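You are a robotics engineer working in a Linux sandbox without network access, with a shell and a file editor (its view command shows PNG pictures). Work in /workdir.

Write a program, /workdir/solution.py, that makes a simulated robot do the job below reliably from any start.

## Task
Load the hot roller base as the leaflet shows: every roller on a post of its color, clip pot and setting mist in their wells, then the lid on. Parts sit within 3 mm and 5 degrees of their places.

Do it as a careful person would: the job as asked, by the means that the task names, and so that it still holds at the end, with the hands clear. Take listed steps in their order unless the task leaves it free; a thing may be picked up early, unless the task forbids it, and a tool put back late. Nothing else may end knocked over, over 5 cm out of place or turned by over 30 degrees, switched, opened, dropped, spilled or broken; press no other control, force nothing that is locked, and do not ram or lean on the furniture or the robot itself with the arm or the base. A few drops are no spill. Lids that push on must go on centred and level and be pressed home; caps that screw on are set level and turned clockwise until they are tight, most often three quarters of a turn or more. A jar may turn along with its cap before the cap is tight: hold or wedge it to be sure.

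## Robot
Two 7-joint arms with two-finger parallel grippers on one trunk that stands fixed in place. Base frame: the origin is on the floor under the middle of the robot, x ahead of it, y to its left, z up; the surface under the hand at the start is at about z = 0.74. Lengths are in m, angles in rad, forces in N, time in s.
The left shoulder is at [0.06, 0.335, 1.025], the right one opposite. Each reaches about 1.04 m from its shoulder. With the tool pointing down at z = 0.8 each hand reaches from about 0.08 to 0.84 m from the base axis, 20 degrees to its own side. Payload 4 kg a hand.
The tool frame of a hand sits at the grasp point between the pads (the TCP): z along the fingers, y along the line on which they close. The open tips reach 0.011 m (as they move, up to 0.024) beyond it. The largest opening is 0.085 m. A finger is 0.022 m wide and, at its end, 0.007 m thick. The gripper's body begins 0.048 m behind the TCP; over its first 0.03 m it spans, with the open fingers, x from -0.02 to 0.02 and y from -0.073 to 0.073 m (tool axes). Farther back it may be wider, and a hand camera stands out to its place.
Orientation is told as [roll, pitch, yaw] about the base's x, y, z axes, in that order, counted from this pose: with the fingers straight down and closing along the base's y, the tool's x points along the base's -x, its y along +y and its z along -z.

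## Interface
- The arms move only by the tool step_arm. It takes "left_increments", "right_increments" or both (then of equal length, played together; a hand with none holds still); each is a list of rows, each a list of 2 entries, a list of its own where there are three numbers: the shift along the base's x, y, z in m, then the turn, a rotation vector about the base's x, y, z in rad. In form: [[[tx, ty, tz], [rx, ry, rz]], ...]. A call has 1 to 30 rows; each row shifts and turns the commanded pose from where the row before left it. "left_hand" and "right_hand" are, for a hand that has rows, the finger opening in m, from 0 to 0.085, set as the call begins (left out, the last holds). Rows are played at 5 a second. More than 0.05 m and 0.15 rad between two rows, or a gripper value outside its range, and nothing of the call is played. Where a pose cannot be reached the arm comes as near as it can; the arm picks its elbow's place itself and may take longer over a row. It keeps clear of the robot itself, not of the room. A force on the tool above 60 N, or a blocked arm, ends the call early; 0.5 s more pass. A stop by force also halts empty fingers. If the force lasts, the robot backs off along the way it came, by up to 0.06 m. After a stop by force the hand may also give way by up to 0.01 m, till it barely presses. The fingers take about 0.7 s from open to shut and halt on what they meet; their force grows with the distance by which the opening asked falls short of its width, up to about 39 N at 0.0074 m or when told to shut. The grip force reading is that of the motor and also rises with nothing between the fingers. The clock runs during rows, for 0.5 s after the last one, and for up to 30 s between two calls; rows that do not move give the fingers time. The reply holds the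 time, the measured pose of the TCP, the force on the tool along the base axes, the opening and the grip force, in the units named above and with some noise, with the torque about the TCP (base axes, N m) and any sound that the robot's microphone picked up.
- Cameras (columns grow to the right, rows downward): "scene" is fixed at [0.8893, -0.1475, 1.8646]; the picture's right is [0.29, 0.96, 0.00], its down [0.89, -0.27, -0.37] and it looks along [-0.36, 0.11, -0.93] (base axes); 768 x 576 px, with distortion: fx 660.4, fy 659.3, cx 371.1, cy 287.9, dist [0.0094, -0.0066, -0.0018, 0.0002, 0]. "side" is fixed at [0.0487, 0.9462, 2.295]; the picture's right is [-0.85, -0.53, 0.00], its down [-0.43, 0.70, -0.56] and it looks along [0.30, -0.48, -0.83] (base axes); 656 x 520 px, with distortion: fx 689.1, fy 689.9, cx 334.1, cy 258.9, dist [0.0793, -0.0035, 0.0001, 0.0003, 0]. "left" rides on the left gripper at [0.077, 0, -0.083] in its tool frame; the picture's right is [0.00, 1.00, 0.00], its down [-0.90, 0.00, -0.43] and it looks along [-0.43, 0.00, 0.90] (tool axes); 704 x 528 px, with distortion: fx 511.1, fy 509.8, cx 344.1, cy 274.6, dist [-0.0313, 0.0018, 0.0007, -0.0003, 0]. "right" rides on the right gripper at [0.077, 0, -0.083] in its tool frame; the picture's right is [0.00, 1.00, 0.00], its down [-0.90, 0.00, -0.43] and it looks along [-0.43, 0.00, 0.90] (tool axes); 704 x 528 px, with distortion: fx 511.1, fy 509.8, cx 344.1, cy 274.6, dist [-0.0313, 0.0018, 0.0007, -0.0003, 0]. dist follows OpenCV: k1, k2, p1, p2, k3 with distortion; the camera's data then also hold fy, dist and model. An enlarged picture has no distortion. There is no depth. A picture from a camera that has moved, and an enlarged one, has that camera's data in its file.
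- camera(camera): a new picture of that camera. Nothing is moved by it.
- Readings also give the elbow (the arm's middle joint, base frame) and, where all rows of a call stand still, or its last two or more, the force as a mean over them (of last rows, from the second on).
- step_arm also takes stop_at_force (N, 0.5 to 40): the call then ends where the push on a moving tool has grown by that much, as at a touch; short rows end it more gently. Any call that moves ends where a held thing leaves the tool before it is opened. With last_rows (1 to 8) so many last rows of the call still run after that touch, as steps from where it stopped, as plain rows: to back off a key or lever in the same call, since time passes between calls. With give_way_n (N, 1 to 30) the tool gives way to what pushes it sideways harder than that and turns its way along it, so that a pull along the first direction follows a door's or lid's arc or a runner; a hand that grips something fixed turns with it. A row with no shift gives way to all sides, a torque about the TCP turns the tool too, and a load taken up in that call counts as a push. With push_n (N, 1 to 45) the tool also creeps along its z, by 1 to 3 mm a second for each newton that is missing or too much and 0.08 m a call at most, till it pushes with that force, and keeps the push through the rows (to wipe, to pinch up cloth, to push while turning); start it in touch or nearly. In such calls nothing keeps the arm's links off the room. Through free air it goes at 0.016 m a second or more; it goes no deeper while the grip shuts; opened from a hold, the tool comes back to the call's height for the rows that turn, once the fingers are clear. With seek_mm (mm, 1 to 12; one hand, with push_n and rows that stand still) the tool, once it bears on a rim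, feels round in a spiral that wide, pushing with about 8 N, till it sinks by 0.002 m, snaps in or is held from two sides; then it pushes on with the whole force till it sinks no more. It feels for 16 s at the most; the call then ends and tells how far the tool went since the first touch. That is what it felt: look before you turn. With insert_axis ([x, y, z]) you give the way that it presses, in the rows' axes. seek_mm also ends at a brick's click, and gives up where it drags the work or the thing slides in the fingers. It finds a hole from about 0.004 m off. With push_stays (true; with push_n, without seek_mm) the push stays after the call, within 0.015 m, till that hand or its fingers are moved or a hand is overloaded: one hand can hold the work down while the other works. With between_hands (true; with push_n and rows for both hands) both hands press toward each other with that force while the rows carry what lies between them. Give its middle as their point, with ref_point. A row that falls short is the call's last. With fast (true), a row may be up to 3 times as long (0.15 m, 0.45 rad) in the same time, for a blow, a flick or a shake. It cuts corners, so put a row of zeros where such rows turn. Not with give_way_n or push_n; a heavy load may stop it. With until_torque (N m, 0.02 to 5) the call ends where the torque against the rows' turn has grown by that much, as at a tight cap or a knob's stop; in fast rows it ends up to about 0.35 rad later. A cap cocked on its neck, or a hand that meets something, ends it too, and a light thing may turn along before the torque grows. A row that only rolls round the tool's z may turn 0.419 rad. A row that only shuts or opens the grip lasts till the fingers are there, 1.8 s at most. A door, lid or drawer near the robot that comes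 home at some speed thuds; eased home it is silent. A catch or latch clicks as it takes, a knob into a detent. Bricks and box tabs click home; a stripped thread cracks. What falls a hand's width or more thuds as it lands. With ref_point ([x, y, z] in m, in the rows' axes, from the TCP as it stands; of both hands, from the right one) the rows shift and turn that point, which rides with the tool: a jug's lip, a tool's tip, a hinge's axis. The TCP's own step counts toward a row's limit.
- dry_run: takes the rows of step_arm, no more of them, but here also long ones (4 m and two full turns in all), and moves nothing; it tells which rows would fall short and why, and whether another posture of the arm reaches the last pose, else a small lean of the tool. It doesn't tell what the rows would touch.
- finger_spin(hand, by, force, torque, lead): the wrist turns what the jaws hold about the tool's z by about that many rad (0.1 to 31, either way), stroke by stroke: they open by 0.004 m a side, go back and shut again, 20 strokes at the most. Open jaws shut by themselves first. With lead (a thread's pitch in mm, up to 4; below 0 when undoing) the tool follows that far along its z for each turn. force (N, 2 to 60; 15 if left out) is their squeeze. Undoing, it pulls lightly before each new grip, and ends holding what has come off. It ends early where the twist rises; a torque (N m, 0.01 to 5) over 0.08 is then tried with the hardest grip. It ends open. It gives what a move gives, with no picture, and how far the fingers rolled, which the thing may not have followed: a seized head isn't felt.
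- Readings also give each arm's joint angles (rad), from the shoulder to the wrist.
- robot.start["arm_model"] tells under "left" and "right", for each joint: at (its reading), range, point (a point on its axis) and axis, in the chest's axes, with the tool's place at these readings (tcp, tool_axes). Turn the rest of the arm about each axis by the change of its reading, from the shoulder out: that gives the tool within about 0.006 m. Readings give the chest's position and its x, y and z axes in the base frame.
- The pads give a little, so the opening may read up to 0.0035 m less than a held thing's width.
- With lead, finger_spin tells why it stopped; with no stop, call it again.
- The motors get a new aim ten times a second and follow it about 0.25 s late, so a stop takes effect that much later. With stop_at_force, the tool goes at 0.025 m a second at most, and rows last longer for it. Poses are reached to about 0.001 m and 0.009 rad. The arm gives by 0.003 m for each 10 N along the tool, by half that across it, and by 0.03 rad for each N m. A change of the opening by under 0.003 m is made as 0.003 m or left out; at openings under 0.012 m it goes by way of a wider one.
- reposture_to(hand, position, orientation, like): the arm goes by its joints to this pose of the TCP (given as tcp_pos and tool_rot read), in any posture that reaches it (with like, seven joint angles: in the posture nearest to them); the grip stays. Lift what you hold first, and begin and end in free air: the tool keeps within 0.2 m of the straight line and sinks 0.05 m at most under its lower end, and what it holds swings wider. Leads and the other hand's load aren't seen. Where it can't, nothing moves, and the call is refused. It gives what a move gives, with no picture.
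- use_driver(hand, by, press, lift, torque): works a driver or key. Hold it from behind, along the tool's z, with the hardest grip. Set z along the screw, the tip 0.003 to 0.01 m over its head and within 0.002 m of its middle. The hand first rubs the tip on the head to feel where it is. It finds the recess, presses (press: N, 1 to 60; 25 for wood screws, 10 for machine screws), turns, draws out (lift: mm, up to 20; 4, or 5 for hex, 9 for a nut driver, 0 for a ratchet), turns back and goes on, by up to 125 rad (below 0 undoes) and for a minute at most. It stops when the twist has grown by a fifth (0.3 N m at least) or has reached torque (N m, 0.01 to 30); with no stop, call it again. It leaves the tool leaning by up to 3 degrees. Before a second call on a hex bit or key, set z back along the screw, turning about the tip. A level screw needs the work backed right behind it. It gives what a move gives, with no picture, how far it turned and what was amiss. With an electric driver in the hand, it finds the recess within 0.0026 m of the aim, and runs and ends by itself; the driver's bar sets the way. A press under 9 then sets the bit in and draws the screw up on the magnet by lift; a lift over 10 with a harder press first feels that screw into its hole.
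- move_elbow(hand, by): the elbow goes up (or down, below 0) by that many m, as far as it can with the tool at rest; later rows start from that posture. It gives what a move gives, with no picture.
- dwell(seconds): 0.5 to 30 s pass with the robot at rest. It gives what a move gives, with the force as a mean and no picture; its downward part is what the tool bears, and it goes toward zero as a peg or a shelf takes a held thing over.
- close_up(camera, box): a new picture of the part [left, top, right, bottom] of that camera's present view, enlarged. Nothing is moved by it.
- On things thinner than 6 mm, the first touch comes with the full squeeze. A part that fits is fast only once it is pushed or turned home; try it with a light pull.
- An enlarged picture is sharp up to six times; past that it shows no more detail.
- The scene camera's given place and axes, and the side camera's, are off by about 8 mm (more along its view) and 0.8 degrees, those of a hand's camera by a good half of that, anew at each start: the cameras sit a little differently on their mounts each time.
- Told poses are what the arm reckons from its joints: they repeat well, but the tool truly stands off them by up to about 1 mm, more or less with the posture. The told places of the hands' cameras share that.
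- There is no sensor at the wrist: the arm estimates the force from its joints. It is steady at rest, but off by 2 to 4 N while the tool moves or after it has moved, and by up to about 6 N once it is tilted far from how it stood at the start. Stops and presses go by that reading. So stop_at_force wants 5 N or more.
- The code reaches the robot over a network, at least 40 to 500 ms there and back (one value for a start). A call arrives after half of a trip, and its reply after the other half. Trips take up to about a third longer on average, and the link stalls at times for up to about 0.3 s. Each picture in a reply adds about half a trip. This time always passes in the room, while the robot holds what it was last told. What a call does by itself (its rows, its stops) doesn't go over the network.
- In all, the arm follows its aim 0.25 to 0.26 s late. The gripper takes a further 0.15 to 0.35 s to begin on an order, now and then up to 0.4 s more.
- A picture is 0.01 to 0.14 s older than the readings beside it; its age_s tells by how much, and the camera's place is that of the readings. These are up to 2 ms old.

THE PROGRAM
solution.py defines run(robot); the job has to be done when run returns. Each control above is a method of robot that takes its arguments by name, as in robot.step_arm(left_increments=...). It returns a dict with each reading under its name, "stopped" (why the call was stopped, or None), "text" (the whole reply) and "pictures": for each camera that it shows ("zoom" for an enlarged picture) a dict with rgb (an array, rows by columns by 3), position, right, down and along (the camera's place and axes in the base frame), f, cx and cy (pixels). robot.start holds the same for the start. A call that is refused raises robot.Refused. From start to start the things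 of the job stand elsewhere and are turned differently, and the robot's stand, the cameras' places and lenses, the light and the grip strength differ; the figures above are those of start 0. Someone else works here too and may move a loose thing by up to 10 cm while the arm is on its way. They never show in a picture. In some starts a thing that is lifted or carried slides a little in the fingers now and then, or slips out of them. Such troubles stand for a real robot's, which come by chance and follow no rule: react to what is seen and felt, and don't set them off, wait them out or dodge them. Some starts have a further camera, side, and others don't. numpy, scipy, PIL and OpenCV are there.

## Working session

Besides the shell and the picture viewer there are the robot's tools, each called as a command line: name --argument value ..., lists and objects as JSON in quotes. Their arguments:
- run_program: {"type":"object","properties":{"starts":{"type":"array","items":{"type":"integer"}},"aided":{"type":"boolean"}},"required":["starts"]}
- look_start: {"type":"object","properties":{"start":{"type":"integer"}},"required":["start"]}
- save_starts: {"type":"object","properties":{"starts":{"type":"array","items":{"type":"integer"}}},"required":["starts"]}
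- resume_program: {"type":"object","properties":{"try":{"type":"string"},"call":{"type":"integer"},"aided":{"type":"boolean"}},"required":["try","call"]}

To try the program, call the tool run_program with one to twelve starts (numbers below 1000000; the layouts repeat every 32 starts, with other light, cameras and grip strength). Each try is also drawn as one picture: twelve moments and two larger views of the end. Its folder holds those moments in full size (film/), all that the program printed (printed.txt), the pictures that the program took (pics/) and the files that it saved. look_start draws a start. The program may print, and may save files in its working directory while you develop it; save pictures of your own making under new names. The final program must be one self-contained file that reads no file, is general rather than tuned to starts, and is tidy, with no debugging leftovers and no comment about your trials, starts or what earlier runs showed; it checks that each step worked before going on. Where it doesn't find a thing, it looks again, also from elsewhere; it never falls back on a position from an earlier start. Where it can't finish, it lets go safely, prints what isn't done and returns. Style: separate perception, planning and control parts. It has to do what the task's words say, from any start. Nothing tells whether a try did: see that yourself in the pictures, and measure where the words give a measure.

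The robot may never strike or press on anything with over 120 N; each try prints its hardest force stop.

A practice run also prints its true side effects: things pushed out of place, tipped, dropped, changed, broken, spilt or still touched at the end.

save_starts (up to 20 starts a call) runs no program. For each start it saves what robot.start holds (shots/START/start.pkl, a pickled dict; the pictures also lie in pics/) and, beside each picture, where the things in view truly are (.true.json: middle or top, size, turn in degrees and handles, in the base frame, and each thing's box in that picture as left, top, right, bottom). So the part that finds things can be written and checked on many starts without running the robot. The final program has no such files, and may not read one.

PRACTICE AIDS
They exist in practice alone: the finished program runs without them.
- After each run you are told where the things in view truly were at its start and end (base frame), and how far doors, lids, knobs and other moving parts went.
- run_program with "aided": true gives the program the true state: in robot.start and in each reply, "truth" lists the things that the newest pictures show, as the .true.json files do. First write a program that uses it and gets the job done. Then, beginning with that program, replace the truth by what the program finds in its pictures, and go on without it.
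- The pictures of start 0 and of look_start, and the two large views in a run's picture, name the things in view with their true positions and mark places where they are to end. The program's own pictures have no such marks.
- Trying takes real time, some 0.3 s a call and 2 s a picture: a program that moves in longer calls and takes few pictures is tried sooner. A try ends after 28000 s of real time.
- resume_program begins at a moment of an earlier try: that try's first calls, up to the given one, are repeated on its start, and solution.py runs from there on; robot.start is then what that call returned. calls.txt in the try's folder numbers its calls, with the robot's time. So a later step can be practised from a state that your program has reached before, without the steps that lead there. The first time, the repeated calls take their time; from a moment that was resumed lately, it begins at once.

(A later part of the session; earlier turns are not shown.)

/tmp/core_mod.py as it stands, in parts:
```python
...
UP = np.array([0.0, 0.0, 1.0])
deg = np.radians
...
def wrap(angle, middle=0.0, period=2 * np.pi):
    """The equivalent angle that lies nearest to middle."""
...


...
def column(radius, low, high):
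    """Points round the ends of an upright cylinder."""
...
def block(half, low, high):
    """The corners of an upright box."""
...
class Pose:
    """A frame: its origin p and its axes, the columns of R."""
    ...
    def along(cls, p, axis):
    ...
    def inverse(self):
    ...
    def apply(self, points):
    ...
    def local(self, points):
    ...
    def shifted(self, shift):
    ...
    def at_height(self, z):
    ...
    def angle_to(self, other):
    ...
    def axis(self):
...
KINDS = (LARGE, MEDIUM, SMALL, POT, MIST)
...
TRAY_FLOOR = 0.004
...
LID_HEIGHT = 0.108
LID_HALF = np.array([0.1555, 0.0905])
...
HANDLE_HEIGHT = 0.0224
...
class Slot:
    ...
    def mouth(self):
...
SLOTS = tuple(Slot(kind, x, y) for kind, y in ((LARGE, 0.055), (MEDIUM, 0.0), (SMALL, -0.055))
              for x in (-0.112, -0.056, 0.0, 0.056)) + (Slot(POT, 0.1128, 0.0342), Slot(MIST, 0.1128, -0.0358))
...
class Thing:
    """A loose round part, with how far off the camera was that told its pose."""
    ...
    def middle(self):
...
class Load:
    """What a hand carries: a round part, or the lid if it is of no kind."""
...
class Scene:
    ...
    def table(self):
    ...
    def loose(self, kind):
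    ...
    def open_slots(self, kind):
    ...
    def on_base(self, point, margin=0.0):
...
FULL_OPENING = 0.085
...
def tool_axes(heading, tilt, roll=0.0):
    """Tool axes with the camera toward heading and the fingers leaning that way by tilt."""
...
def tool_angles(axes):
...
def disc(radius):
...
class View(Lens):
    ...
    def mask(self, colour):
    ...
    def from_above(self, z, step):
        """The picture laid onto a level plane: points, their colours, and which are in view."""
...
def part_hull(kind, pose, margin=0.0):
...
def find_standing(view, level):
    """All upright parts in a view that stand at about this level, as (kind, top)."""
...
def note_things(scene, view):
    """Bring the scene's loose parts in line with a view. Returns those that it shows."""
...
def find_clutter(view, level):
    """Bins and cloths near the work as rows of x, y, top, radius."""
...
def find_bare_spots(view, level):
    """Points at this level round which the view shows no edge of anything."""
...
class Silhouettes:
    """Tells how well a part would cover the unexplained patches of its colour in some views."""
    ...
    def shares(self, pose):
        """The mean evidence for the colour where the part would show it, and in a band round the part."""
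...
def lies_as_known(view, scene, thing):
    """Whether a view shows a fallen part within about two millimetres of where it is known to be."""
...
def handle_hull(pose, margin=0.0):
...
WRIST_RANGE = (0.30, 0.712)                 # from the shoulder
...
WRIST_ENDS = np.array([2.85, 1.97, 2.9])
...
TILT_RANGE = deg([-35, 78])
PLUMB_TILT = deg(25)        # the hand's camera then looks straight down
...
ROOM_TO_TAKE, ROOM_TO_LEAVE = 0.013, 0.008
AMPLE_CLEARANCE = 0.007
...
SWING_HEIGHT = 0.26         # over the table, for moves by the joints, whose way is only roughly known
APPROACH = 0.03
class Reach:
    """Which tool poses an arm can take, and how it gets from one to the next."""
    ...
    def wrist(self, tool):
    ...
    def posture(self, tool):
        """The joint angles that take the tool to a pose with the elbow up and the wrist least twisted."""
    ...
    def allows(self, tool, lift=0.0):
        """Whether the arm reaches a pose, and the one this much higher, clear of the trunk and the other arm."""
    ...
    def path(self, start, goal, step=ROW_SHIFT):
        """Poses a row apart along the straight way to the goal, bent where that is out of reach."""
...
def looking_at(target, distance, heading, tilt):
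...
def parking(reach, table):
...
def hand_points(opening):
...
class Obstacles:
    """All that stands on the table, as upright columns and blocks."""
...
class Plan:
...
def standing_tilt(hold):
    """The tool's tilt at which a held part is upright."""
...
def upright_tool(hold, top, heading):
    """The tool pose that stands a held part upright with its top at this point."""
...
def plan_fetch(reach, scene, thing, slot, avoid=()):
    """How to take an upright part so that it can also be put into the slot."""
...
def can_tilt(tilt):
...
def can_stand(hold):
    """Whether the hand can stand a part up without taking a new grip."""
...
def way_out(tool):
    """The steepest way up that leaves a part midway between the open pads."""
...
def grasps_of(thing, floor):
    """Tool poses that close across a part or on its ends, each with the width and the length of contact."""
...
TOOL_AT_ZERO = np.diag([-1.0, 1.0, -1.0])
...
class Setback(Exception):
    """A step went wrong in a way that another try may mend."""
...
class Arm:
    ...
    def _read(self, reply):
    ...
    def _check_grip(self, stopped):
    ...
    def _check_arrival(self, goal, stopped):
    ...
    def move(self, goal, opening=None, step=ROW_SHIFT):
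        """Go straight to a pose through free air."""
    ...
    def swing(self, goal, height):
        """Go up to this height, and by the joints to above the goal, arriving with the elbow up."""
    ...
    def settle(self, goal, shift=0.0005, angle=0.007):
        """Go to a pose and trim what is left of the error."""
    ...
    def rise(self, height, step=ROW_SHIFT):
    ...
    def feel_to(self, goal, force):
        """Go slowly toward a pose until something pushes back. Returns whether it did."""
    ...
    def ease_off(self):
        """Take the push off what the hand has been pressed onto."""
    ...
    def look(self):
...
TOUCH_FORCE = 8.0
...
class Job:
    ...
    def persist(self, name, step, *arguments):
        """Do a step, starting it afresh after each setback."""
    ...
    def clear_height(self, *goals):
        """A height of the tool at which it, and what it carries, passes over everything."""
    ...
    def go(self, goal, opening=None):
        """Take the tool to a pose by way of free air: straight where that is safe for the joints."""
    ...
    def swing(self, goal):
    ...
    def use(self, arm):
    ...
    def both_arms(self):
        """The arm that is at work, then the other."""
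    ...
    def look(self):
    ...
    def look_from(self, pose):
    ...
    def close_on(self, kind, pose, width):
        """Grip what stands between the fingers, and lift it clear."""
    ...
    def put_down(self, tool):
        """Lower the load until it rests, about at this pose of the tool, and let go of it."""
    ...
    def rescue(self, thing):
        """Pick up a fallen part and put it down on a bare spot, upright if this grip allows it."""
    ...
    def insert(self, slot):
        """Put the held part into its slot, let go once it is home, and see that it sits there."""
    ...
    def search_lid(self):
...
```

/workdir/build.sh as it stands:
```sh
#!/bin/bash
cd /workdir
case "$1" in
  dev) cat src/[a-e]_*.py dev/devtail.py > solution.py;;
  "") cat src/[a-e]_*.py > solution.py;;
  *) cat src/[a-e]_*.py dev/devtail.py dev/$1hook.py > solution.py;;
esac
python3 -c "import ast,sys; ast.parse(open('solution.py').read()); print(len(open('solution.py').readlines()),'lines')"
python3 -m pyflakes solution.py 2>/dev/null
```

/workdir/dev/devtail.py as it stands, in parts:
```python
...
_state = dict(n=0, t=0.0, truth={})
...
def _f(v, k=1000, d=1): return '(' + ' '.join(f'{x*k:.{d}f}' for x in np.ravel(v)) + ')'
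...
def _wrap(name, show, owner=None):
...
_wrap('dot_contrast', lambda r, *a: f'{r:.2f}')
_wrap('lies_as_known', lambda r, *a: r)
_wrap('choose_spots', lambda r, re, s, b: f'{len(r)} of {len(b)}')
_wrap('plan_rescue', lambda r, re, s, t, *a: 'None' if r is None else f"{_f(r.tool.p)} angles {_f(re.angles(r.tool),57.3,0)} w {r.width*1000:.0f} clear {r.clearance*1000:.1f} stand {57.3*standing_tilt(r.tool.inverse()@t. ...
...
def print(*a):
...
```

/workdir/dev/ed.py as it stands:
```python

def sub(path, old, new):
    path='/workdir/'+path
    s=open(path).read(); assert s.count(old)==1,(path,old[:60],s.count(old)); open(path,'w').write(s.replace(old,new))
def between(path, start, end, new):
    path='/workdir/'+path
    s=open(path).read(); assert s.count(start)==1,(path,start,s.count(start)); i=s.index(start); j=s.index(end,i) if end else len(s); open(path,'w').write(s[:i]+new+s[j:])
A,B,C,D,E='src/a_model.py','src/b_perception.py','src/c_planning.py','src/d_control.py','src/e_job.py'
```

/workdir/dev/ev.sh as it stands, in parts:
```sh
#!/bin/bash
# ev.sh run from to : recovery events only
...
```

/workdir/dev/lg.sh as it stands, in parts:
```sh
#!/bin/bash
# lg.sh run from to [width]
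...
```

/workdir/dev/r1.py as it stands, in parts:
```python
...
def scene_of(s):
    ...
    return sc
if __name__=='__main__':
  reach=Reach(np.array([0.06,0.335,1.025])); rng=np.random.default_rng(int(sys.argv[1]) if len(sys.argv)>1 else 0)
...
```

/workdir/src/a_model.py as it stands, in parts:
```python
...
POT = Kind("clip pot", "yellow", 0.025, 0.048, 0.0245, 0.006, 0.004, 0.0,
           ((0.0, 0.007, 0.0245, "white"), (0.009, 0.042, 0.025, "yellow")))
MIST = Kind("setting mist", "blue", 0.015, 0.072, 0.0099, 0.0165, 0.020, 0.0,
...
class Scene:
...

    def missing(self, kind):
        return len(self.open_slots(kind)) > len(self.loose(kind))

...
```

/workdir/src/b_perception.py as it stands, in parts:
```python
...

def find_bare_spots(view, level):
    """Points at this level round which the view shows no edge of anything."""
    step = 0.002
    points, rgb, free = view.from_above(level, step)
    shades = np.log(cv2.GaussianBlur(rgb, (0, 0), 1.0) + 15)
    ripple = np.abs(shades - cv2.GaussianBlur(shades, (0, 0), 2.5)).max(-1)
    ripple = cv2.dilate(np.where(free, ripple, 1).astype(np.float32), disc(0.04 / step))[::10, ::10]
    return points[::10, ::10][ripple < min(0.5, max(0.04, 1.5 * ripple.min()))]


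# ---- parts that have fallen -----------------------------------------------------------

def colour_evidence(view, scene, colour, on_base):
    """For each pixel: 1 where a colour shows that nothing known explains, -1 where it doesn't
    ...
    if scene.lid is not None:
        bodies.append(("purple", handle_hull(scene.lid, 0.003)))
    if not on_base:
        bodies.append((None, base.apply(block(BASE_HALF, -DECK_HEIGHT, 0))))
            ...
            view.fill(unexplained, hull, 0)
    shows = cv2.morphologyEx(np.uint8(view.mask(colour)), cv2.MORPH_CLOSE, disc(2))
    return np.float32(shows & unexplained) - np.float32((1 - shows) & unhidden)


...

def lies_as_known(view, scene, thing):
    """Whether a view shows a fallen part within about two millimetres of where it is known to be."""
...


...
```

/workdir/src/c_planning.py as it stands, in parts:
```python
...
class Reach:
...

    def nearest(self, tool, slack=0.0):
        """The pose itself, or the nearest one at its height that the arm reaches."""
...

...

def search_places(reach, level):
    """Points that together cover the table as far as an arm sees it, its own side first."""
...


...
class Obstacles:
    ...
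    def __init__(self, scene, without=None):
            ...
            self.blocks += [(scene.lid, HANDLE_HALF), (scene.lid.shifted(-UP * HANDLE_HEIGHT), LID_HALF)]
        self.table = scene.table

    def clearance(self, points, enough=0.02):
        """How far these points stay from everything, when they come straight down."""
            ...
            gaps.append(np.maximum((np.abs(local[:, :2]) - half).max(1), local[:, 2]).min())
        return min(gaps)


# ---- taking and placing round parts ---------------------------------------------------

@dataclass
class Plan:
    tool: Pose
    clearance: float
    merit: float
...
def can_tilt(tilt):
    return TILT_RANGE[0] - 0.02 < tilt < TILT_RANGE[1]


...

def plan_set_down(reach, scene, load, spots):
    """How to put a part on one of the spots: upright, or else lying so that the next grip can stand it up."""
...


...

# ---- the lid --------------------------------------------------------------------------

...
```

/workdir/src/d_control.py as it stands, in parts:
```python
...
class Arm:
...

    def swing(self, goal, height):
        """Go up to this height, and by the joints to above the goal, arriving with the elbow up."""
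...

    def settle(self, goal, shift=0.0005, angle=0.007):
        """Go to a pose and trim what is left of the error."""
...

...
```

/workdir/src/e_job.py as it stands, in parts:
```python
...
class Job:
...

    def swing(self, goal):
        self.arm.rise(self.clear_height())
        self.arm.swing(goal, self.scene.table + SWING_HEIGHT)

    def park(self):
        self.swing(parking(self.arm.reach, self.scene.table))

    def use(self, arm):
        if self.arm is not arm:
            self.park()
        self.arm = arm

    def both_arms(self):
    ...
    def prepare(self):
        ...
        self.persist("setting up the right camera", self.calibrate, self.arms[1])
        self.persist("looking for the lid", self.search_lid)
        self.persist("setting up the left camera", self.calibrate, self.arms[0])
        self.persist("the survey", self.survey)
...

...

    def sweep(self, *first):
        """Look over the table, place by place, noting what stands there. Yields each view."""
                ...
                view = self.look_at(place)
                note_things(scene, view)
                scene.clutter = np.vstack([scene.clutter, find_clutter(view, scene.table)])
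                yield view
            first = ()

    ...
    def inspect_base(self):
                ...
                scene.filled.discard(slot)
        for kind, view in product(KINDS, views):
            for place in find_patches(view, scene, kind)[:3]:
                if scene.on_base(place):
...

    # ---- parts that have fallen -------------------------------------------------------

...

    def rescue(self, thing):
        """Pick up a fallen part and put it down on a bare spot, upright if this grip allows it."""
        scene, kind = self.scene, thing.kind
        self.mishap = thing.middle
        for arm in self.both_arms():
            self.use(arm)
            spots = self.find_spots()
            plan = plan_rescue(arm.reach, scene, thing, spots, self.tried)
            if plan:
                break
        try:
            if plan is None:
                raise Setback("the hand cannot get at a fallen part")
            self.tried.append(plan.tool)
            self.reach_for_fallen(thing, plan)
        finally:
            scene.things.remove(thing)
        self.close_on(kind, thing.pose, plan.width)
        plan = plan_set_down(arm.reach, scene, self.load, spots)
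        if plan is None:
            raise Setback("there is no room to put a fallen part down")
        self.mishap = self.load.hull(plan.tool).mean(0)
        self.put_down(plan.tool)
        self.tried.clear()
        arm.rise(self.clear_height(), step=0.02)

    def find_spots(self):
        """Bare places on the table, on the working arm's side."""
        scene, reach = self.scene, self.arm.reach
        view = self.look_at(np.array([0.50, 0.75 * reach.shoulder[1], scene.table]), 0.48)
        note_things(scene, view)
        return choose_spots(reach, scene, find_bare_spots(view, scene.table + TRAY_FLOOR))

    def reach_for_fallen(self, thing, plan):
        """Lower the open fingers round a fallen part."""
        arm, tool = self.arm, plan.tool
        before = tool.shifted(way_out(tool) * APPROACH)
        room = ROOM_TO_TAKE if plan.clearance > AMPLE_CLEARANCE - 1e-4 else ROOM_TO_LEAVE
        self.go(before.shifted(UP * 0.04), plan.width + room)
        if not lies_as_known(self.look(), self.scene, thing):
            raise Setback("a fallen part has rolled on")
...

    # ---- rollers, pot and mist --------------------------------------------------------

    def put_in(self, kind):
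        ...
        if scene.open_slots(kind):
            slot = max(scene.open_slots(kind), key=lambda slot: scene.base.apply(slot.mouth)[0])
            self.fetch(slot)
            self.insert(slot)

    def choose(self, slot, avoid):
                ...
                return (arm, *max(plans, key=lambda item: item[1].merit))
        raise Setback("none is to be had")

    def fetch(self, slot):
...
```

View /workdir/dev/t.png

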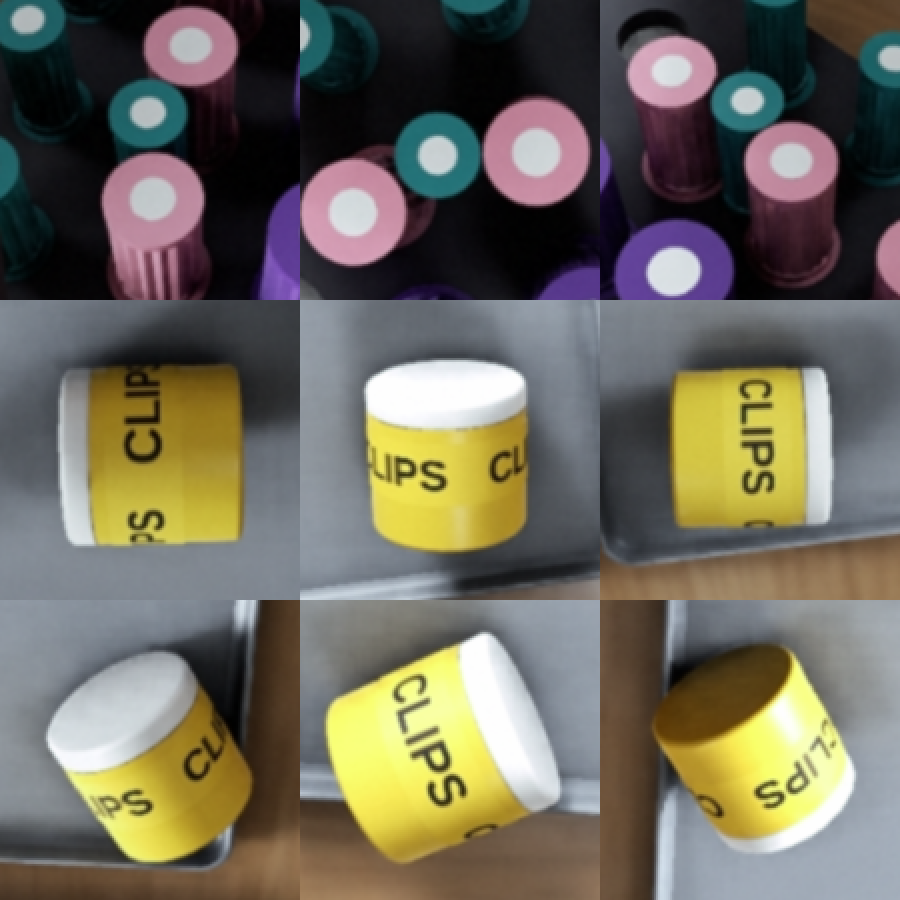

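```bash
cd /workdir; cat > /tmp/e3.py <<'EOF'
import sys; sys.path.insert(0,'dev')
from ed import *
sub(A,'''((0.0, 0.007, 0.0245, "white"), (0.009, 0.042, 0.025, "yellow")))''','''((0.0, 0.007, 0.0245, "white"), (0.008, 0.042, 0.025, "yellow"), (0.042, 0.048, 0.0245, "yellow")))''')
sub(A,'''    def missing(self, kind):''','''    def next_slot(self, kind):
        """The far ones are filled first."""
        return max(self.open_slots(kind), key=lambda slot: self.base.apply(slot.mouth)[0], default=None)

    def without(self, thing):
        return replace(self, things=[other for other in self.things if other is not thing])

    def missing(self, kind):''')
between(B,'def find_bare_spots(','# ---- parts that have fallen','''def find_bare_spots(view, level):
    """Points at this level round which the view shows no edge of anything."""
    step = 0.002
    points, rgb, free = view.from_above(level, step)
    shades = np.log(cv2.GaussianBlur(rgb, (0, 0), 0.8) + 15)
    ripple = np.abs(shades - cv2.GaussianBlur(shades, (0, 0), 2.5)).max(-1)
    smooth = free & (ripple < max(0.10, 3 * np.median(ripple[free])))
    room = cv2.distanceTransform(np.uint8(smooth), cv2.DIST_L2, 3) * step
    return points[::5, ::5][room[::5, ::5] > 0.032]


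''')
sub(B,'''        bodies.append(("purple", handle_hull(scene.lid, 0.003)))
''','''        bodies.append((colour, handle_hull(scene.lid, 0.003)))
        bodies.append(("pink", scene.lid.apply(block(LID_HALF, -LID_HEIGHT, -HANDLE_HEIGHT))))
''')
sub(B,'''    shows = cv2.morphologyEx(np.uint8(view.mask(colour)), cv2.MORPH_CLOSE, disc(2))
    return np.float32(shows & unexplained) - np.float32((1 - shows) & unhidden)''','''    shows = cv2.morphologyEx(np.uint8(view.mask(colour)), cv2.MORPH_CLOSE, disc(4 if colour == "yellow" else 2))
    return np.float32(shows & unexplained) - np.float32((1 - shows) & unhidden)''')
between(B,'def lies_as_known(','# ---- the lid ---','''def find_on_deck(views, scene):
    """Parts that stand on the deck but not in their slots, as two or more views agree."""
    sightings = [(kind, top) for view in views for kind, top in find_standing(view, scene.base.p[2])
                 if scene.on_base(top, -0.008) and not any(
                     slot.kind is kind and np.linalg.norm(scene.base.local(top)[:2] - slot.mouth[:2]) < 0.012
                     for slot in SLOTS)]
    things = []
    for kind, top in sightings:
        alike = [other for _, other in sightings if np.linalg.norm(other - top) < 0.003]
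        if len(alike) > 1 and all(np.linalg.norm(thing.pose.p - top) > 0.012 for thing in things + scene.things):
            things.append(Thing(kind, Pose(np.mean(alike, 0)), 0.3))
    return things


def follow_fallen(view, scene, thing):
    """How far a fallen part has rolled since it was located; None if it isn't near there any more."""
    silhouettes = Silhouettes([view], scene.without(thing), thing.kind, thing.middle)
    shifts = np.array([[x, y, 0] for x, y in product(np.linspace(-0.012, 0.012, 17), repeat=2)])
    cover = silhouettes.cover(thing.middle + shifts, np.tile(thing.pose.axis, (len(shifts), 1)))
    shift = shifts[np.argmax(cover - 12 * abs(cover.max()) * np.linalg.norm(shifts, axis=1))]
    found = np.linalg.norm(shift) < 0.011 and silhouettes.shares(thing.pose.shifted(shift))[0] > 0.15
    return shift if found else None


''')
sub(C,'''        self.table = scene.table

''','''        self.table, self.back, self.middle = scene.table, scene.back, scene.base.p[1]

''')
sub(C,'''        return min(gaps)

''','''        return min(gaps)

    def before_leaflet(self, points, beyond=0.0):
        """Whether these points stay in front of the leaflet, which leans back behind the set and behind beyond."""
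        height = points[:, 2] - self.table
        return not np.any((points[:, 0] > max(self.back + 0.02, beyond) + 0.25 * height) & (height < 0.25)
                          & (np.abs(points[:, 1] - self.middle) < 0.27))

''')
between(C,'def plan_set_down(','# ---- the lid ---','''def set_down_poses(reach, load, spots):
    """Tool poses that put a load on one of the spots: upright if the grip allows it, else lying."""
    hold, upright = load.hold, can_stand(load.hold)
    if abs(hold.axis[1]) > 0.5:
        tilts, hand = [PLUMB_TILT, 0.0], hand_points(FULL_OPENING)
    else:
        tilts = [tilt for tilt in wrap(standing_tilt(hold) - deg([0] if upright else [90, -90])) if can_tilt(tilt)]
        hand = hand_points(2 * load.kind.radius + ROOM_TO_TAKE)
    for tilt, heading in product(tilts, deg(np.arange(0, 360, 12))):
        tool = upright_tool(hold, np.zeros(3), heading) if upright else Pose([0, 0, 0], tool_axes(heading, tilt))
        hull = load.hull(tool)
        drop = max(hull[:, 2].min() - tool.apply(hand)[:, 2].min(), 0)
        if drop <= (0 if upright else 0.012):
            tool = tool.shifted([*-hull.mean(0)[:2], drop - hull[:, 2].min()])
            for placed in (tool.shifted(spot) for spot in spots):
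                if reach.allows(placed, 0.16):
                    yield placed, np.vstack([placed.apply(hand), load.hull(placed)])


def next_grasps(kind, pose):
    """About how the hand takes a lying part in order to stand it up, should it turn a little meanwhile."""
    heading = np.arctan2(pose.axis[1], pose.axis[0])
    return [Pose(pose.apply(-UP * kind.height / 3) + UP * 0.01, tool_axes(heading + more, deg(-25)))
            for more in deg([0, -15, 15])]


def plan_set_down(reach, scene, load, spots):
    """How to put a part on one of the spots: upright, or else lying so that the next grip can stand it up."""
    obstacles, kind = Obstacles(scene), load.kind
    options = sorted(set_down_poses(reach, load, spots), key=lambda option: reach.strain(option[0]))
    plans = []
    for tool, points in options:
        if not can_stand(load.hold):
            grasps = next_grasps(kind, tool @ load.hold)
            if not all(reach.allows(grasp, 0.16) for grasp in grasps):
                continue
            points = np.vstack([points, grasps[0].apply(hand_points(2 * kind.radius + ROOM_TO_TAKE))])
        clearance = obstacles.clearance(points)
        if clearance > 0.004 and obstacles.before_leaflet(points):
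            plans.append(Plan(tool, clearance, clearance))
            if clearance > 0.015:
                break
    return max(plans, key=lambda plan: plan.merit, default=None)


def choose_spots(reaches, scene, kind, bare, count=20):
    """Of the bare spots, a spread of those that have room round them and from which a part can go on to the base."""
    obstacles, slot = Obstacles(scene), scene.next_slot(kind)
    rooms = [(obstacles.clearance(spot[None], 0.1), spot) for spot in bare if 0.37 < spot[0] < scene.back - 0.05]
    spread, spots = [], []
    for room, spot in sorted(rooms, key=lambda item: -item[0]):
        if room > 0.04 and len(spots) < count and all(np.linalg.norm(spot - other) > 0.04 for other in spread):
            spread.append(spot)
            standing = Thing(kind, Pose(spot + UP * kind.height))
            plans = (plan_fetch(reach, scene, standing, slot) for reach in reaches)
            if slot is None or any(plan and plan.clearance > -0.001 for plan in plans):
                spots.append(spot)
    return spots


def plan_rescue(reach, scene, thing, spots, avoid, least_clearance):
    """How to take a fallen part so that it can be put down on one of the spots; None if there is no way."""
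    obstacles, floor, plans = Obstacles(scene, thing), scene.floor(thing.middle), []
    rear = part_hull(thing.kind, thing.pose)[:, 0].max() + 0.01
    for tool, width, contact in grasps_of(thing, floor):
        points = tool.apply(hand_points(width + ROOM_TO_LEAVE))
        if not (reach.allows(tool, 0.16) and obstacles.before_leaflet(points, rear)):
            continue
        points[:, 2] = np.maximum(points[:, 2], floor + AMPLE_CLEARANCE)
        clearance = min(obstacles.clearance(points + way_out(tool) * back) for back in (0, APPROACH))
        hold = tool.inverse() @ thing.pose
        _, tilt, roll = tool_angles(tool.R)
        effort = abs(tilt) + 2 * abs(roll) + (abs(standing_tilt(hold)) * 1.2 if can_stand(hold) else 3.0)
        tried = sum(tool.angle_to(other) < deg(20) and np.linalg.norm(tool.p - other.p) < 0.012 for other in avoid)
        merit = min(clearance, AMPLE_CLEARANCE) + 0.1 * min(contact, 0.022) - 0.003 * effort - 0.005 * tried
        plans.append(Plan(tool, clearance, merit - 0.02 * hold.p @ hold.axis, width))
    failed = []
    for plan in sorted((plan for plan in plans if plan.clearance > least_clearance), key=lambda plan: -plan.merit):
        load = Load(thing.kind, plan.tool.inverse() @ thing.pose, thing.pose)
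        if not any(load.hold.axis @ axis > np.cos(deg(8)) for axis in failed):
            if plan_set_down(reach, scene.without(thing), load, spots):
                return plan
            failed.append(load.hold.axis)
    return None


''')
sub(C,'''    def nearest(self, tool, slack=0.0):''','''    def strain(self, tool):
        """How near a pose takes the arm to its limits: 0 with every joint mid-way, 1 at a limit."""
        stretch = np.interp(np.linalg.norm(self.wrist(tool)), WRIST_RANGE, [-1, 1])
        return max(abs(stretch), *np.abs(self.posture(tool)[4:]) / WRIST_ENDS)

    def nearest(self, tool, slack=0.0):''')
sub(E,'''            slot = max(scene.open_slots(kind), key=lambda slot: scene.base.apply(slot.mouth)[0])
''','''            slot = scene.next_slot(kind)
''')
EOF
python3 /tmp/e3.py
cat > dev/r2.py <<'EOF'
from r1 import *
from multiprocessing import Pool
R=[Reach(np.array([0.06,s*0.335,1.025])) for s in (1,-1)]
def tray_of(sc):
    P=np.array([t.pose.p for t in sc.things if abs(t.pose.p[2]-t.kind.height-0.744)<0.002])
    c=(P.min(0)+P.max(0))[:2]/2
    return c
def case(i):
    rng=np.random.default_rng(i); s=i%16; sc=scene_of(s); tc=tray_of(sc); nk=rng.integers(0,14); k=SLOTS[nk].kind
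    sc.clutter=np.array([[x,y*g,0.81,0.006] for x in np.arange(tc[0]-0.13,tc[0]+0.15,0.01) for g,y0 in ((1,tc[1]+0.17),(-1,0.56)) for y in np.arange(y0,y0+0.1,0.012)])
    for sl in SLOTS[:nk]:
        sc.filled.add(sc.next_slot(sl.kind)); L=sc.loose(sl.kind); sc.things.remove(L[rng.integers(len(L))])
    L=sc.loose(k); t=L[rng.integers(len(L))]; sc.things.remove(t); seat=sc.base.apply(sc.next_slot(k).seat)
    u=0 if rng.random()<0.6 else rng.random()*1.1
    for _ in range(3000):
        a=rng.uniform(0,7); down=rng.random()<0.05; ax=-UP if down else np.array([np.cos(a),np.sin(a),0])
        m=t.pose.p+u*(seat-t.pose.p)+rng.normal(size=3)*0.04; m[2]=sc.floor(m)+(k.height/2 if down else k.radius)
        th=Thing(k,Pose.along(m+ax*k.height/2,ax))
        pts=np.vstack([th.pose.apply(column(k.radius,-z,-z)) for z in np.linspace(0,k.height,7)]); pts[:,2]=np.maximum(pts[:,2],sc.floor(m)+0.003)
        if Obstacles(sc).clearance(pts)>0 and m[0]<sc.back+0.03: break
    else: return None
    sc.things.append(th)
    bare=[np.array([x,y,0.744]) for x in np.arange(0.36,0.66,0.01) for y in np.arange(-0.25,0.6,0.01) if abs(max(abs(x-tc[0]),abs(y-tc[1]))-0.135)>0.04]
    return sc,th,bare
def work(i):
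    c=case(i)
    if c is None: return 'none'
    sc,th,bare=c; k=th.kind; t0=time.time(); txt=f"{i} {k.name[:5]} {'B' if sc.on_base(th.middle) else 'T'} {th.middle[:2].round(2)} {th.pose.axis.round(1)}:"; res=''
    for step in range(8):
        got=None
        spots=choose_spots(R,sc,k,bare)
        for least in (-0.001,):
            for reach in R:
                p=plan_rescue(reach,sc,th,spots,[],least)
                if p: got=(reach,th,p); break
        if not got:
            for reach in R:
                p=plan_rescue(reach,replace(sc,things=[th]),th,spots,[],-0.001)
                if p: break
            if p:
                pts=p.tool.apply(hand_points(p.width+ROOM_TO_TAKE))
                b=min((o for o in sc.things if o is not th),key=lambda o:Obstacles(replace(sc,things=[o])).clearance(pts))
                for reach in R:
                    p=plan_rescue(reach,sc,b,[x for x in spots if np.linalg.norm(x-th.middle)>0.12],[],-0.001)
                    if p: got=(reach,b,p); spots=[x for x in spots if np.linalg.norm(x-th.middle)>0.12]; res+='n'; break
        if not got:
            for reach in R:
                p=plan_rescue(reach,sc,th,spots,[],-0.004)
                if p: got=(reach,th,p); res+='t'; break
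        if not got: return txt+f' FAIL {res} spots {len(spots)} {time.time()-t0:.0f}s'
        reach,o,p=got; sc.things.remove(o); ld=Load(o.kind,p.tool.inverse()@o.pose,o.pose); q=plan_set_down(reach,sc,ld,spots)
        new=Thing(o.kind,q.tool@ld.hold); sc.things.append(new); res+=('L' if reach.side>0 else 'R')
        if o is th:
            th=new
            if th.upright: return txt+f' ok {res} {time.time()-t0:.0f}s'
    return txt+' FAIL endless '+res
if __name__=='__main__':
    a,b=int(sys.argv[1]),int(sys.argv[2])
    with Pool(2) as p: out=p.map(work,range(a,b),1)
    from collections import Counter
    print(Counter(o.split(' ok ')[1].split()[0] if ' ok ' in o else 'FAIL' for o in out if o!='none'))
    print('mean s',np.mean([float(o.split()[-1][:-1]) for o in out if ' ok ' in o]))
    print('\n'.join(o for o in out if 'FAIL' in o))
EOF
cd dev; export OMP_NUM_THREADS=1; time python3 r2.py 0 80
```

```text
Counter({'L': 41, 'LL': 35, 'FAIL': 2, 'R': 1, 'tL': 1})
mean s 1.6538461538461537
22 small B [ 0.76 -0.09] [0.8 0.6 0. ]: FAIL  spots 20 2s
45 clip  B [ 0.49 -0.18] [ 0.3 -0.9  0. ]: FAIL  spots 0 30s
real	1m19.351s
user	2m35.764s
sys	0m0.248s
```

```bash
cd /workdir; cat > /tmp/e4.py <<'EOF'
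import sys; sys.path.insert(0,'dev')
from ed import *
sub(C,'''            plans = (plan_fetch(reach, scene, standing, slot) for reach in reaches)
            if slot is None or any(plan and plan.clearance > -0.001 for plan in plans):
''','''            if slot is None or any(plan_fetch(reach, replace(scene, things=[]), standing, slot) for reach in reaches):
''')
EOF
python3 /tmp/e4.py; cd dev; export OMP_NUM_THREADS=1; time python3 r2.py 80 500
```

```text
Counter({'L': 204, 'LL': 204, 'RLL': 2, 'tLL': 2, 'RL': 2, 'tL': 2, 'tRLL': 1, 'nLnLnLLL': 1, 'FAIL': 1, 'nLLL': 1})
mean s 1.6014319809069213
374 small B [ 0.7  -0.14] [-0.3 -1.   0. ]: FAIL  spots 20 1s
real	5m26.323s
user	10m47.793s
sys	0m0.793s
```

```bash
cd /workdir; cat > /tmp/e5.py <<'EOF'
import sys; sys.path.insert(0,'dev')
from ed import *
between(E,'''    def swing(self, goal):''','''    def use(self''','''    def swing(self, goal):
        """Go up, and by the joints to above the goal."""
        height = self.scene.table + SWING_HEIGHT
        with suppress(OutOfReach):
            self.arm.rise(self.clear_height())
            self.arm.rise(height)
        self.arm.swing_to(self.arm.reach.nearest(goal.at_height(max(height, goal.p[2]))))

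    def park(self):
        self.swing(parking(self.arm.reach, self.scene.table))

''')
between(D,'''    def swing(self, goal, height):''','''    def settle(''','''    def swing_to(self, goal):
        """Go by the joints to a pose high in free air, and arrive with the elbow up."""
        try:
            reply = self.robot.reposture_to(
                hand=self.side, position=goal.p.tolist(), like=self.reach.posture(goal).tolist(),
                orientation=Rotation.from_matrix(goal.R @ TOOL_AT_ZERO).as_euler("xyz").tolist())
        except self.robot.Refused:
            self.move(goal)
            return
        self._read(reply)
        self._check_grip(reply["stopped"] or "")
        self._check_arrival(goal, reply["stopped"])

''')
sub(E,'''        self.persist("looking for the lid", self.search_lid)
''','''        with suppress(Setback):
            self.search_lid()
''')
sub(E,'''        for kind, view in product(KINDS, views):
''','''        scene.things += find_on_deck(views, scene)
        for kind, view in product(KINDS, views):
''')
between(E,'''    def rescue(self, thing):''','''    # ---- rollers, pot and mist''','''    def rescue(self, thing):
        """Pick up an awkward part and put it down on a bare spot, upright if this grip allows it."""
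        scene = self.scene
        self.mishap = thing.middle
        try:
            arm, thing, plan, spots = self.choose_rescue(thing, self.look_for_room())
            self.use(arm)
            self.tried.append(plan.tool)
            self.reach_for_fallen(thing, plan)
        finally:
            scene.things = scene.without(thing).things
        self.close_on(thing.kind, thing.pose, plan.width)
        plan = plan_set_down(arm.reach, scene, replace(self.load, hold=plan.hold), spots)
        if plan is None:
            raise Setback("there is no room to put a fallen part down")
        self.mishap = self.load.hull(plan.tool).mean(0)
        self.put_down(plan.tool)
        self.tried.clear()
        arm.rise(self.clear_height(), step=0.02)

    def look_for_room(self):
        """Bare spots along the near side of the table."""
        scene, bare = self.scene, []
        for pose in plan_room_views(self.arm.reach, scene.table):
            view = self.look_from(pose)
            self.take_note(view)
            bare += list(find_bare_spots(view, scene.table + TRAY_FLOOR))
        return bare

    def choose_rescue(self, thing, bare):
        """The arm, the part, the grasp and the spots: for the part itself, or else for a neighbour in the way."""
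        scene, arms = self.scene, self.both_arms()
        near = [other for other in scene.without(thing).things if np.linalg.norm(other.middle - thing.middle) < 0.09]
        near.sort(key=lambda other: np.linalg.norm(other.middle - thing.middle))
        for part, least_clearance in [(thing, -0.001), (thing, -0.004), *((other, -0.001) for other in near)]:
            away = [spot for spot in bare if part is thing or np.linalg.norm(spot - thing.middle) > 0.12]
            spots = choose_spots([arm.reach for arm in arms], scene, part.kind, away)
            for arm in arms:
                plan = plan_rescue(arm.reach, scene, part, spots, self.tried, least_clearance)
                if plan:
                    return arm, part, plan, spots
        raise Setback("the hand cannot get at a part")

    def reach_for_fallen(self, thing, plan):
        """Lower the open fingers round a fallen part."""
        arm = self.arm
        room = ROOM_TO_TAKE if plan.clearance > AMPLE_CLEARANCE - 1e-4 else ROOM_TO_LEAVE
        self.go(plan.tool.shifted(way_out(plan.tool) * APPROACH + UP * 0.04), plan.width + room)
        shift = follow_fallen(self.look(), self.scene, thing)
        if shift is None:
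            raise Setback("a fallen part has rolled on")
        thing.pose, tool = thing.pose.shifted(shift), plan.tool.shifted(shift)
        before = tool.shifted(way_out(tool) * APPROACH)
        blocked = arm.feel_to(before, TOUCH_FORCE) and arm.pose.p[2] > before.p[2] + 0.003
        if not blocked and arm.feel_to(tool, TOUCH_FORCE):
            # The fingers may come to rest on the tray's rim and still reach down to the part's middle.
            blocked = arm.pose.p[2] > tool.p[2] + 0.008
            arm.ease_off()
        if blocked:
            raise Setback("the fingers met something on the way down")

''')
sub(E,'''        self.close_on(thing.kind, thing.pose, plan.width)
        plan = plan_set_down(arm.reach, scene, replace(self.load, hold=plan.hold), spots)
''','''        self.close_on(thing.kind, thing.pose, plan.width)
        plan = plan_set_down(arm.reach, scene, self.load, spots)
''')
sub(E,'''                note_things(scene, view)
                scene.clutter = np.vstack([scene.clutter, find_clutter(view, scene.table)])
''','''                self.take_note(view)
''')
sub(E,'''    def sweep(self, *first):''','''    def take_note(self, view):
        note_things(self.scene, view)
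        self.scene.clutter = np.vstack([self.scene.clutter, find_clutter(view, self.scene.table)])

    def sweep(self, *first):''')
sub(E,'''        raise Setback("none is to be had")
''','''        self.rescue(scene.loose(slot.kind)[0] if scene.loose(slot.kind) else None)
''')
sub(E,'''        self.rescue(scene.loose(slot.kind)[0] if scene.loose(slot.kind) else None)
''','''        if scene.loose(slot.kind):
            self.rescue(scene.loose(slot.kind)[0])
        raise Setback("none was to be had where it stood")
''')
sub(C,'''def search_places(''','''def plan_room_views(reach, table):
    """Poses that look back at the near side of the table."""
    return [reach.nearest(looking_at(np.array([0.41, reach.side * y, table]), 0.44, 0.0, deg(10))) for y in (0.36, 0.0)]


def search_places(''')
sub(C,'''    return TILT_RANGE[0] - 0.02 < tilt < TILT_RANGE[1]''','''    return TILT_RANGE[0] - 0.02 < tilt < TILT_RANGE[1]''')
sub('dev/devtail.py','''_wrap('lies_as_known', lambda r, *a: r)
_wrap('choose_spots', lambda r, re, s, b: f'{len(r)} of {len(b)}')''','''_wrap('follow_fallen', lambda r, *a: 'None' if r is None else _f(r))
_wrap('find_on_deck', lambda r, *a: ' '.join(t.kind.name + _f(t.pose.p) for t in r) if r else 1/0)
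_wrap('choose_spots', lambda r, re, s, k, b: f'{len(r)} of {len(b)}')''')
EOF
python3 /tmp/e5.py; sed -i 's/lies_as/follow_fallen|on_deck/' dev/ev.sh; ./build.sh drop; dev/lg.sh 013_start33 19 80 | grep -E "note_things|PRINT" | head -20;  dev/lg.sh 013_start33 19 200 | grep -E "TRUTH" | head
```

```text
2393 lines
[ 33 68.8] note_things shown 13 known 43411
[ 35 72.0] note_things shown 8 known 44411
[ 38 77.0] note_things shown 4 known 44411
[ 59 107.1] note_things shown 2 known 34411
[ 45 86.7] TRUTH large hot roller [0.587, 0.502, 0.903] yaw -90.0 tilt 0
[ 47 90.7] TRUTH large hot roller [0.595, -0.013, 0.902] yaw -141.0 tilt 0
[ 51 96.8] TRUTH large hot roller [0.638, -0.041, 0.817] yaw -141.0 tilt 0
[ 66 116.2] TRUTH large hot roller [0.619, 0.327, 0.903] yaw 176.0 tilt 0
[ 68 119.3] TRUTH large hot roller [0.544, 0.007, 0.902] yaw 173.0 tilt 0
[ 73 126.5] TRUTH large hot roller [0.585, -0.021, 0.817] yaw 173.0 tilt 0
[ 88 146.3] TRUTH large hot roller [0.527, 0.443, 0.902] yaw -90.0 tilt 0
[ 90 149.9] TRUTH large hot roller [0.492, 0.029, 0.902] yaw -104.0 tilt 0
[ 94 156.5] TRUTH large hot roller [0.533, -0.001, 0.817] yaw -104.0 tilt 0
[109 176.2] TRUTH large hot roller [0.438, 0.4, 0.902] yaw 68.0 tilt 0
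```

```bash
cd /workdir; cat >> dev/devtail.py <<'EOF'
_put_lid_on = Job.put_lid_on
def _saving_put_lid_on(job):
    if 'saved' not in _state:
        _state['saved'] = True
        import json
        pose = lambda p: None if p is None else [p.p.tolist(), p.R.tolist()]
        json.dump(dict(n=_state['n'], arm=job.arm.side, mounts=[a.mount.tolist() for a in job.arms], gains=[a.gains.tolist() for a in job.arms],
                       base=pose(job.scene.base), lid=pose(job.scene.lid), back=float(job.scene.back)), open('state.json', 'w'))
    _put_lid_on(job)
Job.put_lid_on = _saving_put_lid_on
EOF
./build.sh drop
```

```text
2403 lines
```

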